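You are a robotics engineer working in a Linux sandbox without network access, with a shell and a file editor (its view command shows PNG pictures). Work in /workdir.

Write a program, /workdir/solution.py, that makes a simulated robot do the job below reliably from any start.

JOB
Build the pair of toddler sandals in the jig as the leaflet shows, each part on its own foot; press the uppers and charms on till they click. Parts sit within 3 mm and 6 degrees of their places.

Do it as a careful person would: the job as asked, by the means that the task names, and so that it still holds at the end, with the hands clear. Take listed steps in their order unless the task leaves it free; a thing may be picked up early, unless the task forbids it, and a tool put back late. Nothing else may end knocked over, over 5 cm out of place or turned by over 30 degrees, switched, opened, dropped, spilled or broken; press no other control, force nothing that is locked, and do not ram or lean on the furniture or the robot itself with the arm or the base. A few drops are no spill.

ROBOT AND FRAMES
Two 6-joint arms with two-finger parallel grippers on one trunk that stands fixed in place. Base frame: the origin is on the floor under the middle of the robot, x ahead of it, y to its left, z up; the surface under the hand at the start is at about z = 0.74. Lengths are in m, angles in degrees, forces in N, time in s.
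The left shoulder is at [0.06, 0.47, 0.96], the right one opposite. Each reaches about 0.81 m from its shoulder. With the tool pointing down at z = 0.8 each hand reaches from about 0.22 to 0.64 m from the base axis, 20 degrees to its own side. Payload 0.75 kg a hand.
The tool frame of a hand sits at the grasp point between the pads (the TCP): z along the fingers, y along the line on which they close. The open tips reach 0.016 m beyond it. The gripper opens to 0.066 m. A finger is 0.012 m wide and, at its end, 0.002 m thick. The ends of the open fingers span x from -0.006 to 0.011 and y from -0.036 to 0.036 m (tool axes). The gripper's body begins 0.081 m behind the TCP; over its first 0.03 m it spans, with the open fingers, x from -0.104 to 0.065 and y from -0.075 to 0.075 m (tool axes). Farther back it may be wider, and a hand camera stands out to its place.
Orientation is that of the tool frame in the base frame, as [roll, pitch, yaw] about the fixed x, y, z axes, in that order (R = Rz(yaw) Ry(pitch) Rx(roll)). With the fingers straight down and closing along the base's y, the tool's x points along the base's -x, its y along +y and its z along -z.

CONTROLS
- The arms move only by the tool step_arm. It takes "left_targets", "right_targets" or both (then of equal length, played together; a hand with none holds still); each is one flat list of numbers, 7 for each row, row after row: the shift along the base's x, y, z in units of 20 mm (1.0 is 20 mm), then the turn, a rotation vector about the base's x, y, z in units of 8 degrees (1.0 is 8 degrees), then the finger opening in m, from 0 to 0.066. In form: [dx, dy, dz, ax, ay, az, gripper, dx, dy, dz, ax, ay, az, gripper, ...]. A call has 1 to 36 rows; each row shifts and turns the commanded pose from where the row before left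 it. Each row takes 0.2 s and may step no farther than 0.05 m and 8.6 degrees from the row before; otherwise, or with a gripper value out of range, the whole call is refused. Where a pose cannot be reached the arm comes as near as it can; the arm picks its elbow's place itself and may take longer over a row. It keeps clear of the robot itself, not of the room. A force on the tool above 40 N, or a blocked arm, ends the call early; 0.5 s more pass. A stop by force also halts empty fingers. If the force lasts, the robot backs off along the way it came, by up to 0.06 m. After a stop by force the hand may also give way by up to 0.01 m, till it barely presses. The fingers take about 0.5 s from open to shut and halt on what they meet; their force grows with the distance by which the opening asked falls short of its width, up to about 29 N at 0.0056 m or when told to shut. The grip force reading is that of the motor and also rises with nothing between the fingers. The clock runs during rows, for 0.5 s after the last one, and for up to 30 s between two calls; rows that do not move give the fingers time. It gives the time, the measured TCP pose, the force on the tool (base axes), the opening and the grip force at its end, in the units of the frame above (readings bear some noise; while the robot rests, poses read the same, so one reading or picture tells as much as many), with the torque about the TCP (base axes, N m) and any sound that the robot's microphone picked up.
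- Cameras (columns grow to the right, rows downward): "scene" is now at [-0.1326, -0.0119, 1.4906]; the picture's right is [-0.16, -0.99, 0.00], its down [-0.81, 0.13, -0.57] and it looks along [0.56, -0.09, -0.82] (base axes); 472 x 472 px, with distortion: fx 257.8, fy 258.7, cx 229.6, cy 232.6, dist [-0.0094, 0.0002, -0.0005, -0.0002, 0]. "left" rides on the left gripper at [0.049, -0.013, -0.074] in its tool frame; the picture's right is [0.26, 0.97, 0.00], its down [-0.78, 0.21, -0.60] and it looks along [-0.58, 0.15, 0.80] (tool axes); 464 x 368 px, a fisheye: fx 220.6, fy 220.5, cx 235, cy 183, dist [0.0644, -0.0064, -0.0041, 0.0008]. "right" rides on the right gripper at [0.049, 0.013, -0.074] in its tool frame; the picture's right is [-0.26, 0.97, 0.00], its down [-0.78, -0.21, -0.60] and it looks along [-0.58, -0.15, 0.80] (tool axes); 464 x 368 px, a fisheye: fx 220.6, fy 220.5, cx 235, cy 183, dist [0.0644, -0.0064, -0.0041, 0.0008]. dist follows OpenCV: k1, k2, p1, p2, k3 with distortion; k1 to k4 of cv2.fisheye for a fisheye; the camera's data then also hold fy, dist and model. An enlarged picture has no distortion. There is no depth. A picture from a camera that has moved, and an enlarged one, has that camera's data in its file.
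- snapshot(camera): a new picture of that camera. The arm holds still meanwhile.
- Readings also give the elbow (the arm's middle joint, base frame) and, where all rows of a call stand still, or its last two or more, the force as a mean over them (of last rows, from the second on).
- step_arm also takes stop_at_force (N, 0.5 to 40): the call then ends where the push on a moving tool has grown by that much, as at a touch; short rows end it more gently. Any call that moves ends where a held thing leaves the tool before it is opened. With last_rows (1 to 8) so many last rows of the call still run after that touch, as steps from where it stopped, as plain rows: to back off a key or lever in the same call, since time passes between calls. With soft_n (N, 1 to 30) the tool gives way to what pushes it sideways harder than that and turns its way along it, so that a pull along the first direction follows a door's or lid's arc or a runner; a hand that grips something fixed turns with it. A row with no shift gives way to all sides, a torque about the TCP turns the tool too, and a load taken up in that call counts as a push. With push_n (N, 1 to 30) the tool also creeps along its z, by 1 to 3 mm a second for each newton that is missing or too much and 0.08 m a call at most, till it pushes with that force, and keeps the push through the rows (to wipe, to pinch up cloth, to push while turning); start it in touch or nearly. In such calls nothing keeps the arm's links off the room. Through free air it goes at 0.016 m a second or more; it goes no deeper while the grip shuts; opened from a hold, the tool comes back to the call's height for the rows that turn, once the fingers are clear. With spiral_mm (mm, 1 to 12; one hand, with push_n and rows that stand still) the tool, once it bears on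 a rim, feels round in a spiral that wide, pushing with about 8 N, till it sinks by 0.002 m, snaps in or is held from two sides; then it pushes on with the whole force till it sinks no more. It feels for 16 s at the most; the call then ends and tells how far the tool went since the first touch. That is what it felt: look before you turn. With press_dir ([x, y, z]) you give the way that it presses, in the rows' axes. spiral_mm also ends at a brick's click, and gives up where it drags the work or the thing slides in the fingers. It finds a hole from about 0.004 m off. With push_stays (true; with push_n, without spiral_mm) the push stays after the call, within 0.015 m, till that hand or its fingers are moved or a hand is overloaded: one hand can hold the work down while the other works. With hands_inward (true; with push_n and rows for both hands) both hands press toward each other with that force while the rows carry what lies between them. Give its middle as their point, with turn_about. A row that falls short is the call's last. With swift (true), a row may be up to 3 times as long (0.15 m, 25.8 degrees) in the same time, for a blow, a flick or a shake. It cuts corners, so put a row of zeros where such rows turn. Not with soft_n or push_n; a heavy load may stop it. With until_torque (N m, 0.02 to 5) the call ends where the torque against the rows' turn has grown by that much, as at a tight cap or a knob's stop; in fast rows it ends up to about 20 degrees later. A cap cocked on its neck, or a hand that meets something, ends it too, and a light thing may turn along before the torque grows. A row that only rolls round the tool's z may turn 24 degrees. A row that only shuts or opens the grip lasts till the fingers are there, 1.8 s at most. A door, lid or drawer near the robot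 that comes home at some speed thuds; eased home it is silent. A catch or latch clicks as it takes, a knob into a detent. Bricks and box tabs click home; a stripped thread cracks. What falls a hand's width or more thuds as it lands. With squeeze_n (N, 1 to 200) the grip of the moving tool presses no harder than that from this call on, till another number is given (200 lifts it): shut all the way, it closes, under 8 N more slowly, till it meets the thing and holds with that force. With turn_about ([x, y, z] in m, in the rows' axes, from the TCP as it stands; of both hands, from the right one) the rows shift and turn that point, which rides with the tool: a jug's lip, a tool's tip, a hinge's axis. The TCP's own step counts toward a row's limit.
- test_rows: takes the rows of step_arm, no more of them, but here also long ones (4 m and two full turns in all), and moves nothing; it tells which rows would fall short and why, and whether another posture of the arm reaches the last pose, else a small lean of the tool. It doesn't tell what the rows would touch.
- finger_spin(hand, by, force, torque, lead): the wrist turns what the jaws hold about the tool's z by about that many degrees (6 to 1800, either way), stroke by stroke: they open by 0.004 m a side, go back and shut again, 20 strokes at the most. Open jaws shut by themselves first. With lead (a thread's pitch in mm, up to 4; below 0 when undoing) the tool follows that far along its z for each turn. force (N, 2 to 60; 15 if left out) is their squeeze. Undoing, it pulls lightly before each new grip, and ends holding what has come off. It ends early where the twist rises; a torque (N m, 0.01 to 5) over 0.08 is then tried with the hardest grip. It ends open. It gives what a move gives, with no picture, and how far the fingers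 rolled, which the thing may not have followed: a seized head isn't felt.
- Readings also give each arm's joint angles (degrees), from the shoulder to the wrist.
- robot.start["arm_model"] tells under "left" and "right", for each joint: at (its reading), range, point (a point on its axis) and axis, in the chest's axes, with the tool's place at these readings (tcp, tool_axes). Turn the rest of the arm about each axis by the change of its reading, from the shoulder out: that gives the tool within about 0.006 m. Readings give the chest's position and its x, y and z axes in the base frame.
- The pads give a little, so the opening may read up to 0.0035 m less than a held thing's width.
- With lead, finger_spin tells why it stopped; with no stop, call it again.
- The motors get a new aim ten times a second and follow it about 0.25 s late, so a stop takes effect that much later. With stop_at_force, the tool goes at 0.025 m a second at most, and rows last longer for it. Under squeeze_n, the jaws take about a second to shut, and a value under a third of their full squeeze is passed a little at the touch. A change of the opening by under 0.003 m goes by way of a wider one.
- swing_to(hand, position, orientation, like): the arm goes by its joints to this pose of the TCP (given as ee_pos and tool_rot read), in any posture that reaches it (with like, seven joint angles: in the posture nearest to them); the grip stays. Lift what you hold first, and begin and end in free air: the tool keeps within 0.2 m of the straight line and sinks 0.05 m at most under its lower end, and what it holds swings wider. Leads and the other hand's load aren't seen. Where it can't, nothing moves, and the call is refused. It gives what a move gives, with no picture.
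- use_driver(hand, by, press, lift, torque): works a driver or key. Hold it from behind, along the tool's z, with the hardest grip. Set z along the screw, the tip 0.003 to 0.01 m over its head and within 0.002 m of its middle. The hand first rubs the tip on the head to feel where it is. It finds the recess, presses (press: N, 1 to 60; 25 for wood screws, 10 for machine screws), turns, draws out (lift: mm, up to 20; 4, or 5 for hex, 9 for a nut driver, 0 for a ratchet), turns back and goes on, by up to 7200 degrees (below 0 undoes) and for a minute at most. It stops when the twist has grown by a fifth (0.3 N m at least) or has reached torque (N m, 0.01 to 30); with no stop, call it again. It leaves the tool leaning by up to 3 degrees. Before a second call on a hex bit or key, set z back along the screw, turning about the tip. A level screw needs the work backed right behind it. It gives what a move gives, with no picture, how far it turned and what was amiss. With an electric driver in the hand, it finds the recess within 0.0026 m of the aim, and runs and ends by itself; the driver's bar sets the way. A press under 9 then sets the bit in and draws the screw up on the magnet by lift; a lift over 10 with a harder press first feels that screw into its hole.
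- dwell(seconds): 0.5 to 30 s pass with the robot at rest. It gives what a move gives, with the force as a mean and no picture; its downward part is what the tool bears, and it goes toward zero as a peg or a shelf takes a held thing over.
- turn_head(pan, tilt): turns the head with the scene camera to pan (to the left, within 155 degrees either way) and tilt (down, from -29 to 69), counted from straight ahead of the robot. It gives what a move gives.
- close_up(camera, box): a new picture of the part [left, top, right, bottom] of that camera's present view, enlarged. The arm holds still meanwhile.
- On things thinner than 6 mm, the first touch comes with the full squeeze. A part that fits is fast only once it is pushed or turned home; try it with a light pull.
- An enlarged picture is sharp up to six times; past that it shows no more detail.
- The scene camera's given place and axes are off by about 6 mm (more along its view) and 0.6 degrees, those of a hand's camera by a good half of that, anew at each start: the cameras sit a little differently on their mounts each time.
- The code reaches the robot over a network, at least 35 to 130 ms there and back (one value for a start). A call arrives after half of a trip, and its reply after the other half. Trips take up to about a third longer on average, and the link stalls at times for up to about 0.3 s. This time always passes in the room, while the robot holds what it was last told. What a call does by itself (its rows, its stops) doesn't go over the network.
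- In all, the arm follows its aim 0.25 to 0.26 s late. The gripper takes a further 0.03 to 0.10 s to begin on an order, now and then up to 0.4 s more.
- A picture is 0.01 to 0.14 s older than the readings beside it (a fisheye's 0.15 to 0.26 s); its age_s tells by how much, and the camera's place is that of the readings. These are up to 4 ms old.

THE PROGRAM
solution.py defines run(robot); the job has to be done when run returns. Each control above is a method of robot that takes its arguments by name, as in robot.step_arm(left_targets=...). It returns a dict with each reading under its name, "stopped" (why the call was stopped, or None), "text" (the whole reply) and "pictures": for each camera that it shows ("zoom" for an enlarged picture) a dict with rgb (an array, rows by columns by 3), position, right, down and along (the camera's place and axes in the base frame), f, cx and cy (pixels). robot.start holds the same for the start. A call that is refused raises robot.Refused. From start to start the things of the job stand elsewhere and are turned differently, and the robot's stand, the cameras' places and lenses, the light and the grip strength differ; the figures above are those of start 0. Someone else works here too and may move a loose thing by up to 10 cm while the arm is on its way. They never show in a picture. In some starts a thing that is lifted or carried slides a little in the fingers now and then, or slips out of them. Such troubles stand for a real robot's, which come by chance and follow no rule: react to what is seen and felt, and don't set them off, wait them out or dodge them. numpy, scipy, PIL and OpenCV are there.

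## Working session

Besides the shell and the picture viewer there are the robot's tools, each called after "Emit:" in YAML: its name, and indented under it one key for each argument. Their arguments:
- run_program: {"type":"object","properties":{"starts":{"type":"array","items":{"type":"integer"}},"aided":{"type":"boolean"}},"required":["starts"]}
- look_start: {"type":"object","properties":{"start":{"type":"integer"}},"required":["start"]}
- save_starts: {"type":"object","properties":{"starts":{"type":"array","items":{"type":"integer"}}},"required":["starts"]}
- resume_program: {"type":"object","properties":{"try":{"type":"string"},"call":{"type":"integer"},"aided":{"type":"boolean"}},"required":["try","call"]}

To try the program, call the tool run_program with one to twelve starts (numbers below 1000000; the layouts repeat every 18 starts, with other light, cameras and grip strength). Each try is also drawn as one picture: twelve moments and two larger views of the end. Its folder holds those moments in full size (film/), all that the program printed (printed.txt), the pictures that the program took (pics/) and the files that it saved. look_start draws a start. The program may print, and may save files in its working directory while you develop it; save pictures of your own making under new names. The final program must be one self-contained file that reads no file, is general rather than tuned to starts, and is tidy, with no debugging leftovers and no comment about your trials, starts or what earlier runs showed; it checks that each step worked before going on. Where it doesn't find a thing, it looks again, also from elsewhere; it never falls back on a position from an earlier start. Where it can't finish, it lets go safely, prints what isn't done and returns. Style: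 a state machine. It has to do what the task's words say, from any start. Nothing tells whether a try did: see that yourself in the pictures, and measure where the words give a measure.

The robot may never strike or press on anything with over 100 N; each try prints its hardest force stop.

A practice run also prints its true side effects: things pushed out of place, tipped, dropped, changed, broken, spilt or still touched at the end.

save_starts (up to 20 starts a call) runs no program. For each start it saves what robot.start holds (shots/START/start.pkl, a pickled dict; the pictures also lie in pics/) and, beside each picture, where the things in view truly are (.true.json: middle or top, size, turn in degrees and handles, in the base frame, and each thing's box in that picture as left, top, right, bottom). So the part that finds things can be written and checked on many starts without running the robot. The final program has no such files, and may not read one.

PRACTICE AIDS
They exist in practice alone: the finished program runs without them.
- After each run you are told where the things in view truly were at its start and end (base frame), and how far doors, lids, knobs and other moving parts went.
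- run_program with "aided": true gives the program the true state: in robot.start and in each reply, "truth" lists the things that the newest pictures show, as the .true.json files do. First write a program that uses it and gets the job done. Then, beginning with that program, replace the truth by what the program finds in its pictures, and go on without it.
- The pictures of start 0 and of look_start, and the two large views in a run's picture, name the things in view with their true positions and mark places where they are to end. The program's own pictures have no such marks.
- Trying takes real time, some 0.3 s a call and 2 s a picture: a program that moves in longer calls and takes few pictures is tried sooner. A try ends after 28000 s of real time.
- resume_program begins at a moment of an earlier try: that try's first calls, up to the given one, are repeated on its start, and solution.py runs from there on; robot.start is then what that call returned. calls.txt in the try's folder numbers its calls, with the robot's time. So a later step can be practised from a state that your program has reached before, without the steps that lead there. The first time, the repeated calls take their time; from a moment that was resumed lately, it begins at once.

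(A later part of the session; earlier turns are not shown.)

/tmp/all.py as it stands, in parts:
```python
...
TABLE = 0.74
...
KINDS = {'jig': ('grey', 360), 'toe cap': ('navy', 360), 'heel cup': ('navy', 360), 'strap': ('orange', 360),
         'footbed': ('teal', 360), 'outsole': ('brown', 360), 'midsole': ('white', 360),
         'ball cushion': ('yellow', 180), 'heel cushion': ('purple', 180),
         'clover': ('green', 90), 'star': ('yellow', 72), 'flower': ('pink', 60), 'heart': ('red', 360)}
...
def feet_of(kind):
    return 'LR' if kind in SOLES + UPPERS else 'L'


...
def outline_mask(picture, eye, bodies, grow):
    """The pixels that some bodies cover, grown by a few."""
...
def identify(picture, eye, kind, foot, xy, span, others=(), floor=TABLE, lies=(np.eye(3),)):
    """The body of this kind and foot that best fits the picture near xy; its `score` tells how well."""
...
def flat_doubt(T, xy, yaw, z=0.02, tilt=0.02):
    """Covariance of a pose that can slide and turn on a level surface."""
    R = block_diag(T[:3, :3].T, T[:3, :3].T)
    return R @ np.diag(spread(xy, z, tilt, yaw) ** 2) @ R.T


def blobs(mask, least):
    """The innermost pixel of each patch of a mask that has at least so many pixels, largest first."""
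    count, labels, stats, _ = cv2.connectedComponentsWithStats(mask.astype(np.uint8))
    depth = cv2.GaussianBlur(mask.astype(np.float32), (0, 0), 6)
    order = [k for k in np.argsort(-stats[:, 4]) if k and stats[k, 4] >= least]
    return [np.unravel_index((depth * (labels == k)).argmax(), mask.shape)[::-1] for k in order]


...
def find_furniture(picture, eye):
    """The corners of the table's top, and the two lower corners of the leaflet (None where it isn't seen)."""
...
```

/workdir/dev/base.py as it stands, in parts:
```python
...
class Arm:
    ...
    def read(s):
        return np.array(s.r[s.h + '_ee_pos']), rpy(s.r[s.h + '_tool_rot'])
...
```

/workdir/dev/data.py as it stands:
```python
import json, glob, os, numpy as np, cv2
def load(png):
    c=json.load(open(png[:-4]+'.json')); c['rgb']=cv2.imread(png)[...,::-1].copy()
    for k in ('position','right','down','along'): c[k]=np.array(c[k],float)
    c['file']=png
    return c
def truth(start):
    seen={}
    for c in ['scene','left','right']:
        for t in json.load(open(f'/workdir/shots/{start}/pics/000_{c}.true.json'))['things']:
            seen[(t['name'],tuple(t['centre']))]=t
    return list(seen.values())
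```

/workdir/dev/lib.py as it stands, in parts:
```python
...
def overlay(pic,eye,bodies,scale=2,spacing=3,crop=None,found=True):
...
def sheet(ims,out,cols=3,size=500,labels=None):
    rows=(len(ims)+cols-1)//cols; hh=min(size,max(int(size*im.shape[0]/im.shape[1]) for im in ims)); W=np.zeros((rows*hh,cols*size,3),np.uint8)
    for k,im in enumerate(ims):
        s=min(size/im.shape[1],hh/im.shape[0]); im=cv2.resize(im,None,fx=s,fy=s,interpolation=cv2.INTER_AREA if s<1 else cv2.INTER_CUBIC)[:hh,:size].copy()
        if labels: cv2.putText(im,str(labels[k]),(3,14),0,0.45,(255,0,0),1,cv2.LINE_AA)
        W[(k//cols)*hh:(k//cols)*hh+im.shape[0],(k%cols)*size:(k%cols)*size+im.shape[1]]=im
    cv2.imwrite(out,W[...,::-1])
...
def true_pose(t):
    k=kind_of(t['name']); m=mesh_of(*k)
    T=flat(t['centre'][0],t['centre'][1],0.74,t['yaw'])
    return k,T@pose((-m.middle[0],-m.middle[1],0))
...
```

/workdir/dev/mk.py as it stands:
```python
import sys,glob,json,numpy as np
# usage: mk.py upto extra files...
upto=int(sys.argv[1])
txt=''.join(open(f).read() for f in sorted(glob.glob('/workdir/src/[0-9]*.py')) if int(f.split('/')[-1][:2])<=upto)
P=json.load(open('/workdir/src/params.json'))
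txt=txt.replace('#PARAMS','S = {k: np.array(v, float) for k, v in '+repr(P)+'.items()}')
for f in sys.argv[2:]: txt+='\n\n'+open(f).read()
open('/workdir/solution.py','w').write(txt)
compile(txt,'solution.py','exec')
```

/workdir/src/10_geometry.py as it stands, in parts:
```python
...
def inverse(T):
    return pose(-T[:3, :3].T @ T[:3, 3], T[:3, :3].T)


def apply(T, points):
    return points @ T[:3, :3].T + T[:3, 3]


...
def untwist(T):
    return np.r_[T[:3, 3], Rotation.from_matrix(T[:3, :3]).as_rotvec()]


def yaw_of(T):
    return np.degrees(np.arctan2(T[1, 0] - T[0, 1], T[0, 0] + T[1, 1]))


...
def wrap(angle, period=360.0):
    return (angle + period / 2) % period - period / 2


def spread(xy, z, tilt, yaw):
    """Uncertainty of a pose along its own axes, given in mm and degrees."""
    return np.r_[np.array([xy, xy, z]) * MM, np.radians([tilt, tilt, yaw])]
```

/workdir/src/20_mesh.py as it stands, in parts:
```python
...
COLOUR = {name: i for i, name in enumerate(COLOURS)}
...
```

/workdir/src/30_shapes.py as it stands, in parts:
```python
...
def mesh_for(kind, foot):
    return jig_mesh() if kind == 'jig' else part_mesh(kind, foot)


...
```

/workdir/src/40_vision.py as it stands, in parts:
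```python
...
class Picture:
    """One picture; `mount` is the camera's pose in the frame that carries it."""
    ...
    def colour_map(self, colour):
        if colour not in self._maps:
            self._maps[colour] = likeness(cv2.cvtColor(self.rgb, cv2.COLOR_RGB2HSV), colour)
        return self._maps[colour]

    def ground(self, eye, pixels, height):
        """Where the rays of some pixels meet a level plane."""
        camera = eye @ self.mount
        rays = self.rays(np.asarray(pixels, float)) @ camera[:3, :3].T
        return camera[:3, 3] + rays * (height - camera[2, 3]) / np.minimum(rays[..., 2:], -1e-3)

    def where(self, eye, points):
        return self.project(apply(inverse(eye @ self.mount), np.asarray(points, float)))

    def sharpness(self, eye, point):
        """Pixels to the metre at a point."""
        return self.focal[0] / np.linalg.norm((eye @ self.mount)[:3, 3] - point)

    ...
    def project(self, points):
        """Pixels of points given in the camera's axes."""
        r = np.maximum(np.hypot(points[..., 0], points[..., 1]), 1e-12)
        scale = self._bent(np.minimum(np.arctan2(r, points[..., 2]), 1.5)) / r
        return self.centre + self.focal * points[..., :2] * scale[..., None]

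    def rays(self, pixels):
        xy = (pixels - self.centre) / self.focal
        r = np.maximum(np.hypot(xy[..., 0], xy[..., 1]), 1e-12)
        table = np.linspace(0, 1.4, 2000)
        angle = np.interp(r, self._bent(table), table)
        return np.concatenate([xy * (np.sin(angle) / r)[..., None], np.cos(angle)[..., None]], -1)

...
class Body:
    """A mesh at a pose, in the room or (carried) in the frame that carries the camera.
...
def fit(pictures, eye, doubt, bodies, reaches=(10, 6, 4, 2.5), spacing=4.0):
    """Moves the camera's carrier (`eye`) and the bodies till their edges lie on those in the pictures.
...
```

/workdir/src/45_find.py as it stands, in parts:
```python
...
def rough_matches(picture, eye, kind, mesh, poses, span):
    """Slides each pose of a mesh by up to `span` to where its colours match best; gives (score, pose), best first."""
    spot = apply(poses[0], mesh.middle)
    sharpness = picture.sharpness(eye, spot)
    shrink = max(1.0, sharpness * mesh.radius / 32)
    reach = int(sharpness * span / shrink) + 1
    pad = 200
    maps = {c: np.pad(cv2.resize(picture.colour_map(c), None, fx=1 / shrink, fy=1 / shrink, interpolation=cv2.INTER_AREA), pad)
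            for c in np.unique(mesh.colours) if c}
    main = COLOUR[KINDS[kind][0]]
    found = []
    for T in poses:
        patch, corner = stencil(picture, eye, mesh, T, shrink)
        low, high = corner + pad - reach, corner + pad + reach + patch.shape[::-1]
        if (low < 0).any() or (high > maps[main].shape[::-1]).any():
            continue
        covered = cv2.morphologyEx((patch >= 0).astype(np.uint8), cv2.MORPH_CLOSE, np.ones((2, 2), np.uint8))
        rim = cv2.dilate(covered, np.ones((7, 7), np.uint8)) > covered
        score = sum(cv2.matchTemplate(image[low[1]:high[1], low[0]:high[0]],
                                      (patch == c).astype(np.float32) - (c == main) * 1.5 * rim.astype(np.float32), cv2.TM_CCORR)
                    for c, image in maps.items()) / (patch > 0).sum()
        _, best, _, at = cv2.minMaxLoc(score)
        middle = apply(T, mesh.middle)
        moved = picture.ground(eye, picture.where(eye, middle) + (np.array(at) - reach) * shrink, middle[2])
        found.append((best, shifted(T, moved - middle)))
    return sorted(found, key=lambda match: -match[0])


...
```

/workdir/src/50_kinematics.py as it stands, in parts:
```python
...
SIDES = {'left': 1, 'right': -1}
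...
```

View /workdir/start0/pics/000_scene.png

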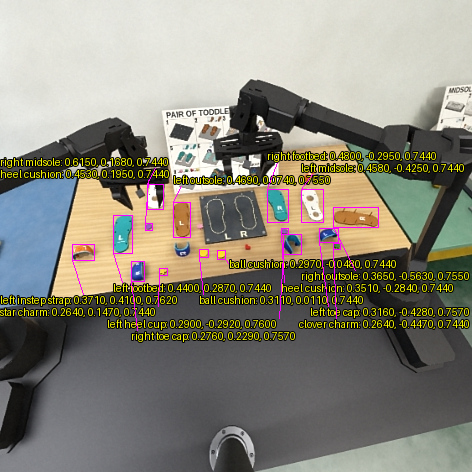

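```bash
cd /workdir; ls runs; ls runs/003_start0 runs/003_start0/pics runs/004_start0/pics | head -80; cat dev/exp1.py dev/survey.py; cat dev/base.py | head -80
```

```text
002_start0
003_start0
003_start1
003_start2
003_start3
003_start4
003_start5
003_start6
003_start7
003_start8
004_start0
005_start0
006_start0
007_start0
007_start1
007_start2
runs/003_start0:
calls.txt
film
film.png
pics
printed.txt
solution.py
truth.pkl

runs/003_start0/pics:
000_left.json
000_left.png
000_right.json
000_right.png
000_scene.json
000_scene.png
002_scene.json
002_scene.png
003_zoom.json
003_zoom.png
004_zoom.json
004_zoom.png
005_zoom.json
005_zoom.png
006_zoom.json
006_zoom.png

runs/004_start0/pics:
000_left.json
000_left.png
000_right.json
000_right.png
000_scene.json
000_scene.png
002_scene.json
002_scene.png
005_zoom.json
005_zoom.png
006_zoom.json
006_zoom.png
008_zoom.json
008_zoom.png
009_zoom.json
009_zoom.png
012_zoom.json
012_zoom.png
013_zoom.json
013_zoom.png
017_right.json
017_right.png
018_zoom.json
018_zoom.png
020_right.json
020_right.png
021_zoom.json
021_zoom.png
024_right.json
024_right.png
025_zoom.json
025_zoom.png
027_right.json
027_right.png
028_zoom.json
028_zoom.png
030_right.json
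030_right.png
031_zoom.json
031_zoom.png
035_right.json
035_right.png
036_zoom.json
036_zoom.png
039_right.json
039_right.png
040_zoom.json
040_zoom.png
044_right.json
044_right.png
045_zoom.json
045_zoom.png
def run(robot):
    log=[]
    L=Arm(robot,'left',log); A=Arm(robot,'right',log)
    L.via([0.26,0.62,1.05],DOWN)
    cam=robot.snapshot(camera='scene')['pictures']['scene']
    def pic(name,*a):
        r=robot.snapshot(camera=name); log.append(dict(kind='pic',cam={k:v for k,v in r['pictures'][name].items()})); return r['pictures'][name]
    def show(tag):
        p,R=A.read()
        print(tag,'err mm',((p-A.p)*1000).round(1),'deg',np.degrees(Rot.from_matrix(R@A.R.T).as_rotvec()).round(2),'F',A.r['right_wrist_force'],'q',A.r['right_joint angles'],ik('right',p,R).round(1),A.r['stopped'])
    # side views of the gripper
    P=np.array([0.36,0.0,1.08]); los=P+[0,-0.08,0]-cam['position']; los/=np.linalg.norm(los)
    z=np.array([0.3,1,0.]); z-=los*(z@los); z/=np.linalg.norm(z)
    for y in (los,np.cross(z,los),-np.cross(z,los)):
        R=np.stack([np.cross(y,z),y,z],1)
        if ik('right',P,R) is None or abs(ik('right',P,R)[6])>170: print('skip'); continue
        A.via(P,R,hold=2); show('side')
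        zoom_at(robot,'scene',cam,P-0.09*z,0.14)
        zoom_at(robot,'scene',cam,P-0.03*z,0.06)
    A.via([0.40,-0.15,0.95],DOWN)
    # views of the jig
    J=np.array([0.47,-0.11,0.75])
    for (dx,dy,dz,hd,tl,fl) in [(0,0,0.10,0,15,False),(0,0,0.06,0,30,False),(0,0,0.10,0,30,True),(0,0.04,0.06,0,35,True),(0,-0.04,0.05,0,35,True),(0,0,0.08,45,30,True),(0,0,0.08,90,30,True),(-0.03,0,0.15,0,20,True)]:
        A.via(J+[dx,dy,dz],tool(hd,tl,fl),hold=2); show('jig')
        c=pic('right')
        zoom_at(robot,'scene',cam,J+[-0.03,0,0.05],0.2)
    A.via(J+[0,0,0.08],tool(0,30,True),hold=2); show('base')
    for i in range(3):
        A.go(A.p,hold=1); show('zero')
    for ax in range(3):
        for sg in (1,1,1,1,1,1,-1,-1,-1,-1,-1,-1,-1,-1):
            d=np.zeros(3); d[ax]=sg*0.001
            A.go(A.p+d); p,R=A.read(); print(ax,sg,((p-J)*1000).round(1),((p-A.p)*1000).round(1),A.r['right_wrist_force'])
    for g in (0.04,0.02,0.0):
        A.go(A.p,g=g,hold=2); print(A.r['right_width'],A.r['right_grasp_force']); c=pic('right')
    pickle.dump(log,open('log.pkl','wb'))
def run(robot):
    s = robot.start
    t0=time.time()
    L = rows_between(np.array(s['left_ee_pos']), rpy(s['left_tool_rot']), [0.26,0.62,1.05], DOWN, 0.066, n=16)
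    R = rows_between(np.array(s['right_ee_pos']), rpy(s['right_tool_rot']), [0.26,-0.62,1.05], DOWN, 0.066, n=16)
    r = robot.step_arm(left_targets=L, right_targets=R)
    print(time.time()-t0, r['left_ee_pos'], r['right_ee_pos'])
    r = robot.snapshot(camera='scene')
    cam = r['pictures']['scene']
    pickle.dump(r.get('truth'), open('truth.pkl','wb'))
    H,W = cam['rgb'].shape[:2]
    def zoom(P, half):
        u,v = project(cam, P)
        h = half*cam['f']/np.linalg.norm(np.array(P)-cam['position'])
        u=np.clip(u,h,W-h); v=np.clip(v,h,H-h)
        return robot.close_up(camera='scene', box=[float(u-h),float(v-h),float(u+h),float(v+h)])
    for y in (0.45,0.15,-0.15,-0.45):
        zoom([0.43,y,0.74],0.24)
    print(time.time()-t0)
import numpy as np, cv2, time, pickle
from scipy.spatial.transform import Rotation as Rot

def rpy(r): return Rot.from_euler('xyz', r, degrees=True).as_matrix()
DOWN = np.array([[-1.,0,0],[0,1,0],[0,0,-1]])
def Rz(d): return Rot.from_euler('z', d, degrees=True).as_matrix()
def Ry(d): return Rot.from_euler('y', d, degrees=True).as_matrix()
def Rx(d): return Rot.from_euler('x', d, degrees=True).as_matrix()

def project(cam, P):
    P = np.asarray(P, float)
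    R = np.array([cam['right'], cam['down'], cam['along']])
    q = (P - np.asarray(cam['position'])) @ R.T
    x, y = q[..., 0] / q[..., 2], q[..., 1] / q[..., 2]
    d = cam.get('dist')
    if d is not None and cam.get('model') == 'fisheye':
        r = np.hypot(q[..., 0], q[..., 1]); th = np.arctan2(r, q[..., 2])
        t2 = th * th
        td = th * (1 + t2 * (d[0] + t2 * (d[1] + t2 * (d[2] + t2 * d[3]))))
        s = td / np.maximum(r, 1e-12)
        x, y = q[..., 0] * s, q[..., 1] * s
    elif d is not None:
        r2 = x * x + y * y
        k = 1 + r2 * (d[0] + r2 * (d[1] + r2 * d[4]))
        x, y = (x * k + 2 * d[2] * x * y + d[3] * (r2 + 2 * x * x), y * k + d[2] * (r2 + 2 * y * y) + 2 * d[3] * x * y)
    return np.stack([cam['cx'] + cam['f'] * x, cam['cy'] + cam.get('fy', cam['f']) * y], -1)

def rows_between(p0, R0, p1, R1, grip, step=0.04, turn=8.0, n=None):
    d = np.asarray(p1) - p0
    rv = np.degrees(Rot.from_matrix(R1 @ R0.T).as_rotvec())
    if n is None:
        n = max(1, int(np.ceil(max(np.linalg.norm(d) / step, np.linalg.norm(rv) / turn))))
    return (list(d / n / 0.02) + list(rv / n / 8) + [grip]) * n

SIDE = {'left': 1, 'right': -1}
UP, FORE, HAND, OFF = 0.30594, 0.300, 0.1998, 11.31
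def shoulder(h): return np.array([0.06, 0.47 * SIDE[h], 0.96])
def fk(h, q):
    s = SIDE[h]
    q1, q2, _, q4, q5, q6, q7 = q
    A = Rz(-s * q1)
    e = shoulder(h) + A @ Ry(q2 + OFF) @ [0, 0, UP]
    F = A @ Ry(q2 + q4)
    w = e + F @ [0, 0, FORE]
    R = F @ Rz(-s * q5) @ Ry(q6) @ Rz(-s * q7)
    return w + HAND * R[:, 2], R
def ik(h, p, R):
    s = SIDE[h]
    w = np.asarray(p) - HAND * R[:, 2] - shoulder(h)
    d = np.linalg.norm(w)
    az = np.degrees(np.arctan2(w[1], w[0]))
    c = (d * d - UP * UP - FORE * FORE) / (2 * UP * FORE)
    if c > 1: return None
    bend = np.arccos(c)
    a = np.degrees(np.arctan2(np.hypot(w[0], w[1]), w[2]) - np.arctan2(FORE * np.sin(bend), UP + FORE * np.cos(bend)))
    q2, q4 = a - OFF, np.degrees(bend) + OFF
    M = (Rz(az) @ Ry(q2 + q4)).T @ R
    q6 = np.degrees(np.arccos(np.clip(M[2, 2], -1, 1)))
    q5 = np.degrees(np.arctan2(M[1, 2], M[0, 2]))
    q7 = np.degrees(np.arctan2(M[2, 1], -M[2, 0]))
    return np.array([-s * az, q2, 0, q4, -s * q5, q6, -s * q7])

class Arm:
    def __init__(s, robot, h, log):
        s.robot, s.h, s.log = robot, h, log
        st = robot.start
        s.p = np.array(st[h + '_ee_pos']); s.R = rpy(st[h + '_tool_rot']); s.g = st[h + '_width']; s.r = st
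        s.g = min(s.g, 0.066)
    def read(s):
        return np.array(s.r[s.h + '_ee_pos']), rpy(s.r[s.h + '_tool_rot'])
    def send(s, rows, **kw):
        for i in range(0, len(rows), 252):
            s.r = s.robot.step_arm(**{s.h + '_targets': [float(v) for v in rows[i:i + 252]]}, **kw)
        s.log.append(dict(kind='move', h=s.h, p=s.p.copy(), R=s.R.copy(), g=s.g, kw=kw, r={k: v for k, v in s.r.items() if k != 'pictures'}))
        return s.r
    def go(s, p, R=None, g=None, hold=0, n=None, **kw):
        R = s.R if R is None else R
        if g is not None: s.g = g
        rows = rows_between(s.p, s.R, p, R, s.g, n=n) + [0, 0, 0, 0, 0, 0, s.g] * hold
        s.p, s.R = np.array(p, float), R
```

```bash
cd /workdir; cat > src/60_bench.py <<'EOF'


# ---------------------------------------------------------------- the bench and what lies on it

# the leaflet's steps in their order, and its charms: the foot and the upper that each one goes on
STEPS = ('outsole', 'midsole', 'ball cushion', 'heel cushion', 'footbed', 'toe cap', 'heel cup', 'strap')
CHARM_PLACES = {'clover': ('L', 'toe cap'), 'star': ('L', 'strap'), 'flower': ('R', 'toe cap'), 'heart': ('R', 'strap')}


class Part:
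    """A thing of the job. T is its pose in the room, or None while that is not known."""

    def __init__(self, kind, foot):
        self.kind, self.foot = kind, foot
        self.shape = (kind, foot if foot in feet_of(kind) else 'L')
        self.mesh = mesh_for(*self.shape)
        self.name = kind if kind == 'jig' else {'L': 'left ', 'R': 'right '}[foot] + kind
        self.T, self.state = None, 'loose'


class Bench:
    """The table as the scene camera shows it."""

    def __init__(self, robot):
        self.robot = robot
        self.jig = Part('jig', 'L')
        self.parts = [Part(kind, foot) for kind in STEPS for foot in 'LR']
        self.parts += [Part(kind, foot) for kind, (foot, _) in CHARM_PLACES.items()]
        self.table = self.leaflet = None

    def part(self, kind, foot):
        return next(p for p in self.parts if (p.kind, p.foot) == (kind, foot))

    def known(self):
        return [p for p in [self.jig] + self.parts if p.T is not None and p.state != 'held']

    def overview(self, pan, tilt):
        """Turns the head and finds the table and the leaflet."""
        self.robot.turn_head(pan=pan, tilt=tilt)
        self.view = Picture(self.robot.snapshot(camera='scene')['pictures']['scene'])
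        self.eye, self.view.mount = self.view.stated, np.eye(4)
        self.table, self.leaflet = find_furniture(self.view, self.eye)

    def zoom(self, point, half):
        """An enlarged picture of what lies within `half` of a point."""
        side = half * self.view.sharpness(self.eye, point)
        centre = np.clip(self.view.where(self.eye, point), side, self.view.size - side)
        reply = self.robot.close_up(camera='scene', box=np.r_[centre - side, centre + side].tolist())
        picture = Picture(reply['pictures']['zoom'], self.view.gain)
        picture.mount = inverse(self.view.stated) @ picture.stated
        return picture

    def on_table(self, picture):
        """The pixels that show the table's top or what lies on it, without the leaflet."""
        pixels = np.mgrid[:picture.size[1], :picture.size[0]][::-1].transpose(1, 2, 0)
        xy = picture.ground(self.eye, pixels[::4, ::4], TABLE + 0.005)[..., :2]
        inside = depth_inside(self.table, xy) > -0.01
        if self.leaflet is not None:
            inside &= depth_inside(np.r_[self.leaflet, self.leaflet[::-1] * 2 - self.eye[:2, 3]], xy) < 0
        return cv2.resize(inside.astype(np.uint8), tuple(picture.size), interpolation=cv2.INTER_NEAREST) > 0

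    def tiles(self):
        along = np.linspace(self.table[:, 1].min() + 0.17, self.table[:, 1].max() - 0.17, 4)
        return [(self.table[:, 0].mean() - 0.06, y, TABLE) for y in along]

    def search(self, wanted, spots):
        """Looks for parts round some spots of the table; gives the pictures in which it found them."""
        tiles = [self.zoom(np.array(spot), 0.26) for spot in spots]
        bodies = [Body(p.mesh, p.T, mute=True) for p in self.known() if p not in wanted]
        free = [self.on_table(tile) & ~outline_mask(tile, self.eye, bodies, 2) for tile in tiles]
        sightings, pictures = [], []
        for colour in dict.fromkeys(KINDS[kind][0] for kind in KINDS):
            shapes = list(dict.fromkeys(p.shape for p in wanted if KINDS[p.kind][0] == colour))
            radius = min([mesh_for(*shape).radius for shape in shapes] + [1.0])
            for tile, spot, unexplained in zip(tiles, spots, free) if shapes else ():
                scale = radius * tile.sharpness(self.eye, spot)
                mask = tile.colour_map(COLOUR[colour]) > 0.5
                for _ in range(6):
                    found = blobs(mask & unexplained, 0.15 * scale ** 2)
                    if not found:
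                        break
                    point = tile.ground(self.eye, found[0], TABLE + mesh_for(*shapes[0]).middle[2])
                    mask &= cv2.circle(np.ones(mask.shape, np.uint8), tuple(map(int, found[0])), int(scale / 2), 0, -1) > 0
                    picture = self.zoom(point, max(0.15, 1.5 * radius))
                    near = [b for b in bodies if np.linalg.norm(b.T[:3, 3] - point) < radius + b.mesh.radius + 0.08]
                    matches = {shape: identify(picture, self.eye, *shape, point[:2], 0.01 + 0.7 * radius, near) for shape in shapes}
                    matches = {shape: body for shape, body in matches.items() if body and body.score > 0.5}
                    if matches:
                        best = max(matches.values(), key=lambda body: body.score)
                        bodies.append(Body(best.mesh, best.T, mute=True))
                        sightings.append(matches)
                        pictures.append(picture)
                        for other, pixels in zip(tiles, free):
                            pixels &= ~outline_mask(other, self.eye, [best], 3)
        scores = np.array([[seen[p.shape].score if p.shape in seen else 0 for seen in sightings] for p in wanted])
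        for part in wanted:
            part.T = None
        for i, j in zip(*linear_sum_assignment(scores, maximize=True)):
            if scores[i, j]:
                wanted[i].T = sightings[j][wanted[i].shape].T
        self.sightings = sightings
        return pictures

    def calibrate(self, pictures):
        """Sets the scene camera so that the parts, whose sizes are known, all lie on the table."""
        parts = self.known()
        bodies = [Body(p.mesh, p.T, flat_doubt(p.T, 20, 3)) for p in parts]
        self.eye, _ = fit(pictures, self.eye, spread(4, 6, 0.6, 0.6), bodies, (4, 3, 2.5, 2.5), spacing=6)
        for part, body in zip(parts, bodies):
            part.T = body.T
        self.table, self.leaflet = find_furniture(self.view, self.eye)
        return bodies
EOF
cat >> src/10_geometry.py <<'EOF'


def depth_inside(polygon, xy):
    """How far points lie inside a convex polygon; below zero outside."""
    sides = np.roll(polygon, -1, 0) - polygon
    inward = sides[:, ::-1] * (-1, 1) / np.linalg.norm(sides, axis=1, keepdims=True)
    inward *= np.sign(inward[0] @ (polygon.mean(0) - polygon[0]))
    return (xy @ inward.T - (polygon * inward).sum(1)).min(-1)
EOF
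cat > dev/t_survey.py <<'EOF'
exec(open('/workdir/dev/lib.py').read())
class Fake:
    def __init__(s,st):
        s.d=f'/workdir/runs/003_start{st}/pics/'; s.raw=load(s.d+'002_scene.png'); s.t=[load(s.d+f'00{k}_zoom.png') for k in (3,4,5,6)]; s.n=0
    def turn_head(s,**k): pass
    def snapshot(s,camera): return {'pictures':{'scene':s.raw}}
    def close_up(s,camera,box):
        s.n+=1
        p=Picture(s.raw); c=(np.array(box[:2])+box[2:])/2; r=p.stated[:3,:3]@p.rays(c)
        best=None
        for t in s.t:
            q=Picture(t,np.ones(3)); u=q.project(q.stated[:3,:3].T@r); d=np.abs(u-q.size/2).max()
            if best is None or d<best[0]: best=(d,t)
        return {'pictures':{'zoom':best[1]}}
ims=[]
for st in map(int,sys.argv[1:]):
    t0=time.time(); f=Fake(st); b=Bench(f); b.overview(0,52)
    pics=b.search([b.jig]+b.parts,b.tiles()); t1=time.time()
    print('start',st,'zooms',f.n,'t',round(t1-t0,1),'missing',[p.name for p in [b.jig]+b.parts if p.T is None],'sightings',len(b.sightings))
    print('  ',' | '.join(' '.join(f'{k[0][:4]}{k[0][-3:]}{k[1]} {v.score:.2f}' for k,v in sorted(s.items(),key=lambda kv:-kv[1].score)[:2]) for s in b.sightings))
    pics=[b.zoom(np.array(p),0.26) for p in b.tiles()]
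    e0=b.eye.copy(); bodies=b.calibrate(pics); print('   eye moved',untwist(inverse(e0)@b.eye)*[1e3,1e3,1e3,57.3,57.3,57.3],round(time.time()-t1,1))
    err=[]
    for t in truth(st):
        try: k,T=true_pose(t)
        except Exception: continue
        c=[p for p in b.parts if p.shape==k and p.T is not None]
        if not c: continue
        p=min(c,key=lambda p:np.linalg.norm(p.T[:3,3]-T[:3,3]))
        err.append((p.name,*(1000*(apply(p.T,p.mesh.middle)-apply(T,p.mesh.middle))[:2]),wrap(yaw_of(p.T)-yaw_of(T),KINDS[p.kind][1])))
    E=np.array([e[1:] for e in err]); m=np.median(E,0); print('   median err',m,'spread',np.abs(E-m).mean(0),[(e[0],np.round(e[1:],1)) for e,d in zip(err,E-m) if np.abs(d[:2]).max()>5 or abs(d[2])>5])
    ims+=[overlay(p,b.eye,bodies,1) for p in pics[::-1]]
sheet(ims,'/tmp/o.png',4,460)
EOF
python3 dev/t_survey.py 0 1 2
```

```text
Traceback (most recent call last):
  File "/workdir/dev/t_survey.py", line 18, in <module>
    pics=b.search([b.jig]+b.parts,b.tiles()); t1=time.time()
  File "/tmp/all.py", line 936, in search
    matches = {shape: identify(picture, self.eye, *shape, point[:2], 0.01 + 0.7 * radius, near) for shape in shapes}
                      ~~~~~~~~^^^^^^^^^^^^^^^^^^^^^^^^^^^^^^^^^^^^^^^^^^^^^^^^^^^^^^^^^^^^^^^^^
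  File "/tmp/all.py", line 748, in identify
    for rough, T in rough_matches(picture, eye, kind, mesh, poses, span):
                    ~~~~~~~~~~~~~^^^^^^^^^^^^^^^^^^^^^^^^^^^^^^^^^^^^^^^
  File "/tmp/all.py", line 733, in rough_matches
    score = sum(cv2.matchTemplate(image[low[1]:high[1], low[0]:high[0]],
            ~~~^^^^^^^^^^^^^^^^^^^^^^^^^^^^^^^^^^^^^^^^^^^^^^^^^^^^^^^^^
  File "/tmp/all.py", line 733, in <genexpr>
    score = sum(cv2.matchTemplate(image[low[1]:high[1], low[0]:high[0]],
                ~~~~~~~~~~~~~~~~~^^^^^^^^^^^^^^^^^^^^^^^^^^^^^^^^^^^^^^^
cv2.error: OpenCV(4.12.0) /io/opencv/modules/imgproc/src/templmatch.cpp:1168: error: (-215:Assertion failed) (depth == CV_8U || depth == CV_32F) && type == _templ.type() && _img.dims() <= 2 in function 'matchTemplate'
```

```bash
cd /workdir; python3 - <<'EOF'
s=open('src/45_find.py').read()
s=s.replace("(patch == c).astype(np.float32) - (c == main) * 1.5 * rim.astype(np.float32), cv2.TM_CCORR)","np.float32((patch == c) - (c == main) * 1.5 * rim), cv2.TM_CCORR)")
s=s.replace("np.pad(cv2.resize(picture.colour_map(c), None,","np.pad(cv2.resize(np.float32(picture.colour_map(c)), None,")
open('src/45_find.py','w').write(s)
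EOF
python3 dev/t_survey.py 0 1 2
```

```text
start 0 zooms 50 t 21.6 missing [] sightings 22
   jigjigL 0.84 | toe capL 1.14 toe capR 0.84 | heelcupL 1.15 heelcupR 0.92 | heelcupR 1.03 heelcupL 0.81 | toe capR 1.07 toe capL 0.93 | strarapR 0.75 strarapL 0.68 | strarapL 0.97 strarapR 0.63 | footbedR 1.22 footbedL 0.59 | footbedL 1.24 footbedR 0.56 | outsoleR 1.09 outsoleL 0.76 | outsoleL 1.15 outsoleR 0.69 | midsoleL 1.24 midsoleR 0.79 | midsoleR 1.21 midsoleL 0.84 | ballionL 1.07 | ballionL 1.25 | startarL 0.86 | heelionL 1.08 | heelionL 1.11 | clovverL 0.50 | clovverL 0.53 | flowwerL 1.12 | hearartL 1.23
   eye moved [-0.02  0.17 -9.13  0.15 -0.01  0.02] 1.6
   median err [ 4.96 -3.75  0.16] spread [15.84 17.68  9.12] [('left heel cushion', array([ 3. , -2.8, 16.7])), ('right ball cushion', array([  4.6,  -4.3, -35.8])), ('left ball cushion', array([ 5.8, -3.9, 69.2])), ('left clover', array([ 241.4, -277.9,   19.9]))]
start 1 zooms 40 t 21.2 missing ['left clover'] sightings 20
   jigjigL 1.08 | toe capL 1.14 toe capR 0.94 | heelcupL 1.11 heelcupR 0.81 | toe capR 1.06 toe capL 0.84 | heelcupR 1.05 heelcupL 0.84 | strarapR 0.76 strarapL 0.74 | strarapL 0.83 strarapR 0.69 | footbedR 1.19 footbedL 0.58 | footbedL 1.10 footbedR 0.88 | outsoleR 1.22 outsoleL 0.70 | outsoleL 1.22 outsoleR 0.61 | midsoleL 1.24 midsoleR 0.74 | midsoleR 1.13 midsoleL 0.77 | ballionL 1.17 | ballionL 0.97 | startarL 1.14 | heelionL 1.18 | heelionL 1.25 | flowwerL 0.79 | hearartL 1.21
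   eye moved [-2.17 -0.79  6.32 -0.18  0.16 -0.31] 1.2
   median err [5.44 7.12 0.74] spread [2.39 1.12 3.45] [('right heel cushion', array([ 3.7,  7.5, 16.3])), ('right outsole', array([11.6,  7. ,  0.8])), ('left heel cushion', array([  9.7,   5.3, -17.3])), ('left ball cushion', array([ 7.9,  6. , 11.2]))]
start 2 zooms 58 t 20.6 missing ['left clover'] sightings 20
   jigjigL 0.70 | toe capL 1.09 toe capR 0.87 | heelcupL 1.00 heelcupR 0.74 | heelcupR 0.97 heelcupL 0.81 | toe capR 1.13 toe capL 0.91 | strarapR 0.86 strarapL 0.78 | strarapL 0.81 strarapR 0.61 | footbedR 1.12 footbedL 0.60 | footbedL 1.14 footbedR 0.75 | outsoleR 1.05 outsoleL 0.70 | outsoleL 1.11 outsoleR 0.67 | midsoleL 1.24 midsoleR 0.73 | midsoleR 1.22 midsoleL 0.69 | ballionL 1.01 | ballionL 0.97 | startarL 1.11 | heelionL 1.11 | heelionL 1.07 | flowwerL 0.86 | hearartL 1.19
   eye moved [ -1.31  -0.61 -13.84   0.12   0.17  -0.22] 1.2
   median err [-0.91  4.33  0.17] spread [2.48 0.93 7.01] [('left footbed', array([-6.3,  6.6,  1. ])), ('right heel cushion', array([ -2.6,   4.3, -25.6])), ('right ball cushion', array([-0.8,  3.1, 19.1])), ('left heel cushion', array([ 1.4,  3.4, -7.5])), ('left ball cushion', array([ -0.7,   3.4, -48.2])), ('left star', array([-6.2,  4.5, -0.2]))]
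```

View /tmp/o.png

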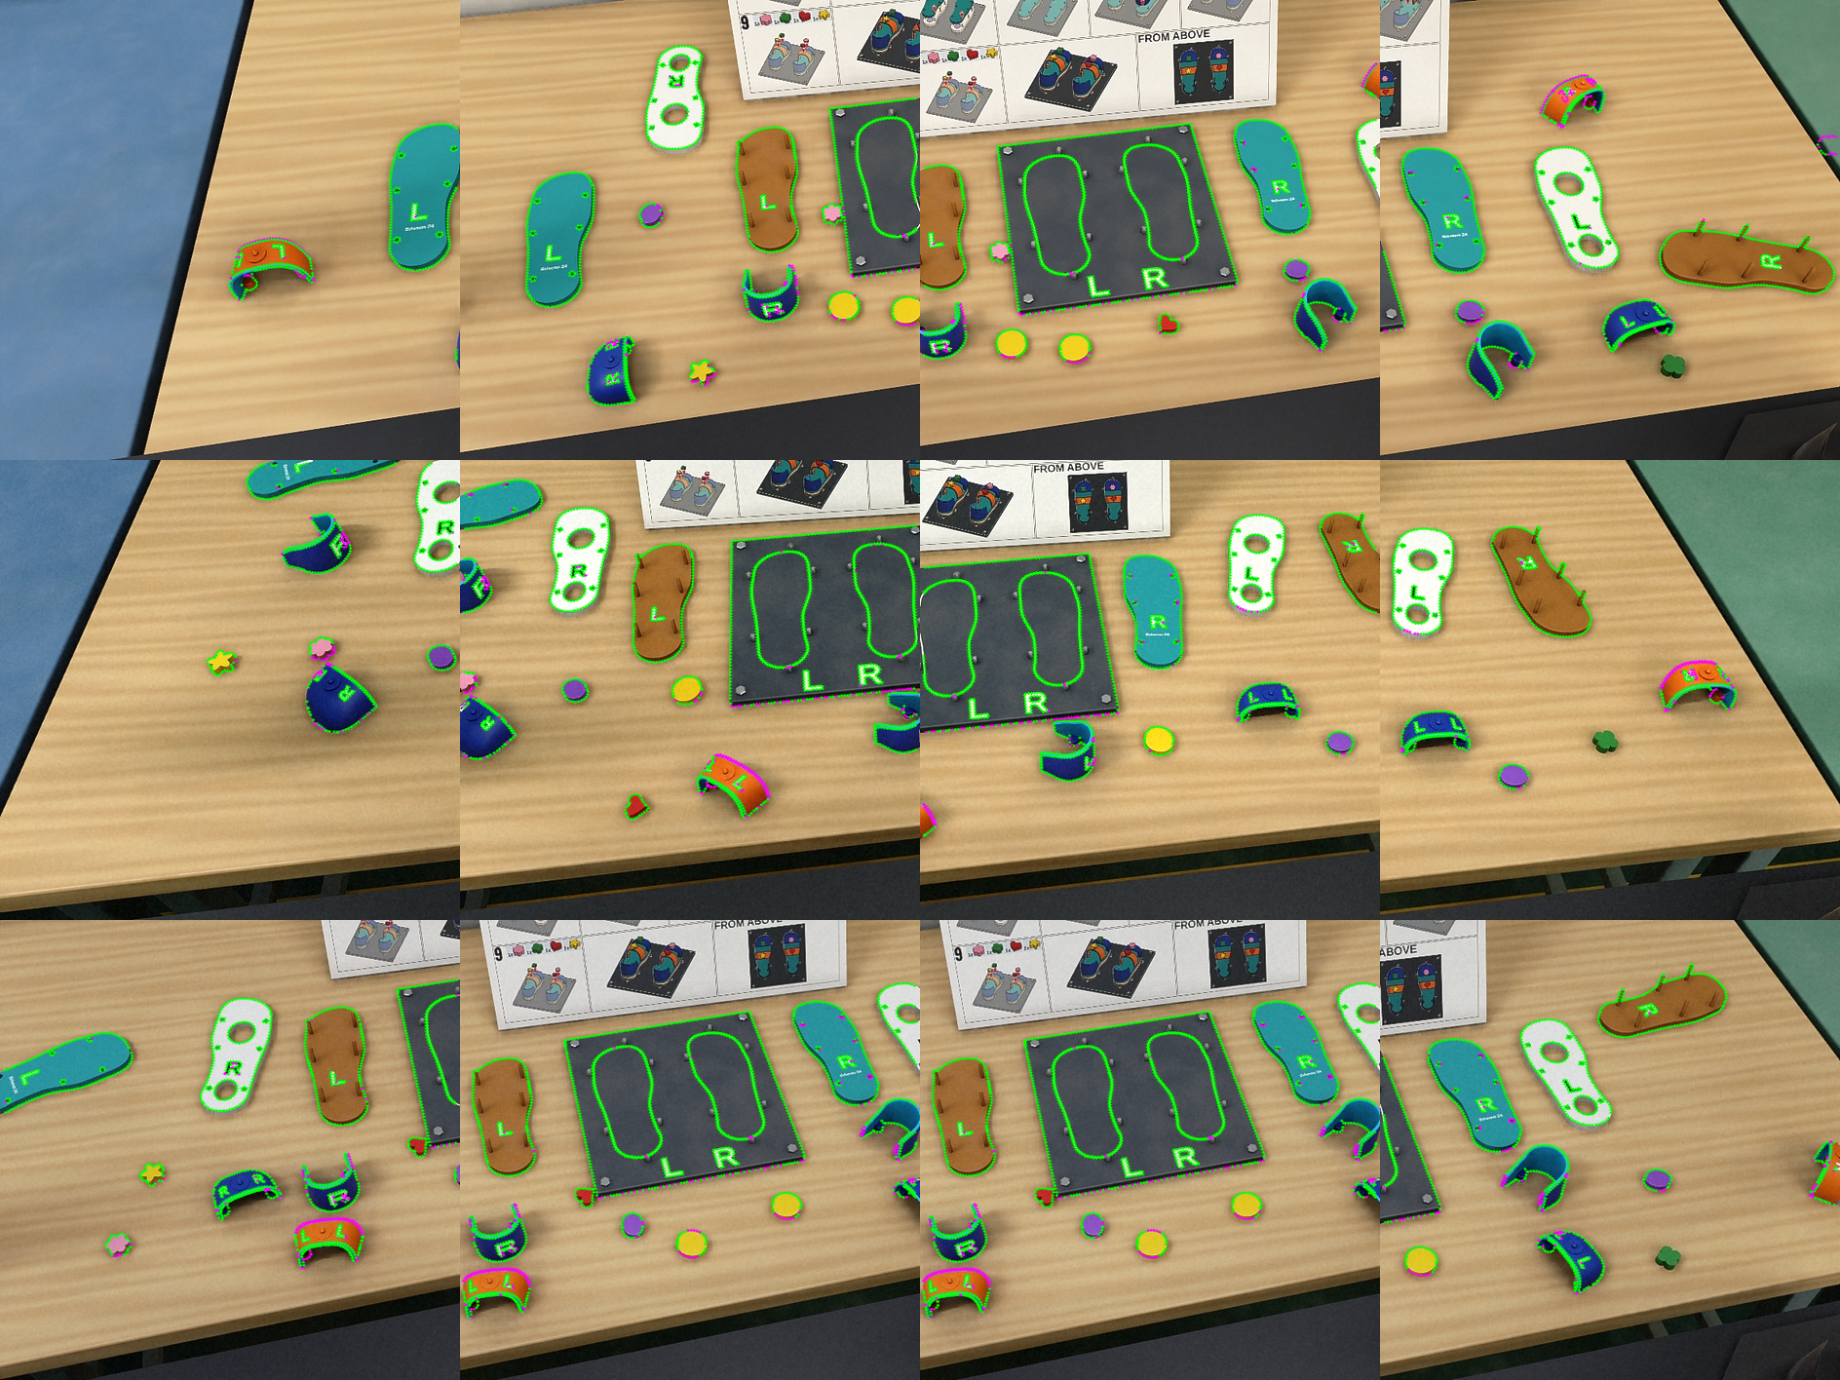

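```bash
cd /workdir; python3 - <<'EOF'
s=open('src/60_bench.py').read()
s=s.replace("depth_inside(self.table, xy) > -0.01","depth_inside(self.table, xy) > 0.008")
open('src/60_bench.py','w').write(s)
s=open('dev/t_survey.py').read()
a=s.index("    e0=b.eye.copy()"); z=s.index("    ims+=")
s=s[:a]+'''    def report():
      err=[]
      for t in truth(st):
        try: k,T=true_pose(t)
        except Exception: continue
        c=[p for p in b.parts if p.shape==k and p.T is not None]
        if not c: continue
        p=min(c,key=lambda p:np.linalg.norm(p.T[:3,3]-T[:3,3]))
        err.append((p.name,*(1000*(apply(p.T,p.mesh.middle)-apply(T,p.mesh.middle))[:2]),wrap(yaw_of(p.T)-yaw_of(T),KINDS[p.kind][1])))
      E=np.array([e[1:] for e in err]); m=np.median(E,0); print('   median err',m,'spread',np.abs(E-m).mean(0),[(e[0],np.round(e[1:],1)) for e,d in zip(err,E-m) if np.abs(d[:2]).max()>7 or (abs(d[2])>5 and 'cush' not in e[0])])
    report()
    e0=b.eye.copy(); bodies=b.calibrate(pics); print('   eye moved',untwist(inverse(e0)@b.eye)*[1e3,1e3,1e3,57.3,57.3,57.3],round(time.time()-t1,1))
    report()
'''+s[z:]
s=s.replace("    print('  ',' | '","    if 0: print('  ',' | '")
open('dev/t_survey.py','w').write(s)
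EOF
python3 dev/t_survey.py 0 1 2 3 4 > /tmp/a.txt & python3 dev/t_survey.py 5 6 7 8 > /tmp/b.txt; wait; cat /tmp/a.txt /tmp/b.txt
```

```text
start 0 zooms 43 t 38.1 missing [] sightings 21
   median err [ 2.22 -4.45  0.16] spread [1.58 2.6  8.07] []
   eye moved [-0.03  0.2  -9.01  0.16  0.    0.01] 2.8
   median err [ 5.07 -3.93  0.15] spread [1.13 0.58 7.95] []
start 1 zooms 33 t 27.2 missing [] sightings 21
   median err [9.55 8.26 0.54] spread [1.57 3.29 3.32] [('left footbed', array([13.6, 15.9,  0.8])), ('left star', array([ 7.1, 16.6,  0.8]))]
   eye moved [-2.19 -0.76  6.32 -0.18  0.16 -0.31] 2.9
   median err [6.11 7.04 0.62] spread [2.52 1.18 3.28] []
start 2 zooms 46 t 39.5 missing [] sightings 21
   median err [-5.33  6.23  0.2 ] spread [1.86 3.89 6.8 ] [('right outsole', array([-5.2, 14.8,  1. ]))]
   eye moved [ -1.42  -0.52 -13.88   0.12   0.16  -0.22] 2.9
   median err [-0.87  4.49  0.25] spread [2.47 0.99 6.71] []
start 3 zooms 33 t 22.9 missing [] sightings 21
   median err [ 2.1  -0.95 -0.29] spread [1.53 4.17 7.39] [('right outsole', array([  3.1, -10.6,  -0.4])), ('left toe cap', array([-1.6, -8.5, -0.2])), ('left strap', array([ 3.5,  7.7, -0.9]))]
   eye moved [ 0.02  3.98 12.09  0.05  0.01 -0.02] 0.6
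   median err [ 0.8  -1.88 -0.34] spread [1.17 0.94 7.3 ] []
start 4 zooms 33 t 10.7 missing [] sightings 21
   median err [-6.2   1.24 -0.62] spread [2.44 6.25 3.03] [('left outsole', array([-7.3, -8.4, -0.2])), ('left footbed', array([ -6. , -14.2,  -0.1])), ('right midsole', array([ -6.4, -11.2,  -0.5])), ('left strap', array([ -0.3, -11.4,  -2.2])), ('right toe cap', array([ -7.9, -16.2,   0.1]))]
   eye moved [ -0.86  -0.68 -20.47   0.52   0.     0.06] 0.5
   median err [-0.46 -4.79 -0.55] spread [2.16 0.97 2.72] []
start 5 zooms 34 t 31.9 missing ['right strap'] sightings 20
   median err [ 0.39 -0.72 -0.54] spread [2.69 2.64 4.1 ] []
   eye moved [-1.57  1.56  7.49  0.09  0.21 -0.3 ] 2.7
   median err [-0.54 -2.72 -0.31] spread [0.78 0.96 4.04] []
start 6 zooms 32 t 31.6 missing [] sightings 23
   median err [ 5.38 -3.36 -0.25] spread [1.69 3.56 7.28] [('left footbed', array([11.7,  3.7,  0.5])), ('right midsole', array([ 5.9,  4.4, -0.1])), ('right toe cap', array([ 7.7,  6.9, -0.3]))]
   eye moved [-0.53  2.42 10.42 -0.06  0.05 -0.16] 1.4
   median err [ 3.92 -2.35 -0.28] spread [0.55 0.77 7.3 ] []
start 7 zooms 37 t 35.1 missing [] sightings 21
   median err [-14.    -6.21   0.21] spread [1.9  1.14 8.03] []
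   eye moved [ 1.02  5.01 -3.92  0.6  -0.12  0.2 ] 2.4
   median err [-8.26 -6.27  0.1 ] spread [0.93 1.03 7.98] []
start 8 zooms 30 t 25.7 missing [] sightings 21
   median err [-10.08   3.01   0.58] spread [2.49 0.83 1.71] [('left star', array([-13.6,   3.8,  -4.6]))]
   eye moved [-0.06  0.62 -2.98  0.13  0.01 -0.02] 2.7
   median err [-8.97  2.42  0.6 ] spread [2.57 1.19 1.63] []
```

```bash
cd /workdir; cat > dev/exp5.py <<'EOF'
import pickle, time
def run(robot):
    s=robot.start; rows={}
    for h,sd in SIDES.items():
        R0=Rotation.from_euler('xyz',s[h+'_tool_rot'],degrees=True).as_matrix()
        d=(np.array([0.26,0.62*sd,1.05])-s[h+'_ee_pos'])/16/0.02
        rows[h+'_targets']=[float(v) for v in list(d)+[0,0,0,0.066]]*16
    robot.step_arm(**rows)
    t0=time.time(); b=Bench(robot); b.overview(0,52)
    pics=b.search([b.jig]+b.parts,b.tiles())
    print('missing',[p.name for p in [b.jig]+b.parts if p.T is None],len(b.sightings),time.time()-t0)
    b.calibrate(pics)
    pickle.dump(dict(parts={(p.kind,p.foot):p.T for p in [b.jig]+b.parts},table=b.table,leaflet=b.leaflet,eye=b.eye,scores=[{k:v.score for k,v in s.items()} for s in b.sightings]),open('survey.pkl','wb'))
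EOF
python3 dev/mk.py 60 dev/exp5.py
```

```text
(no output)
```

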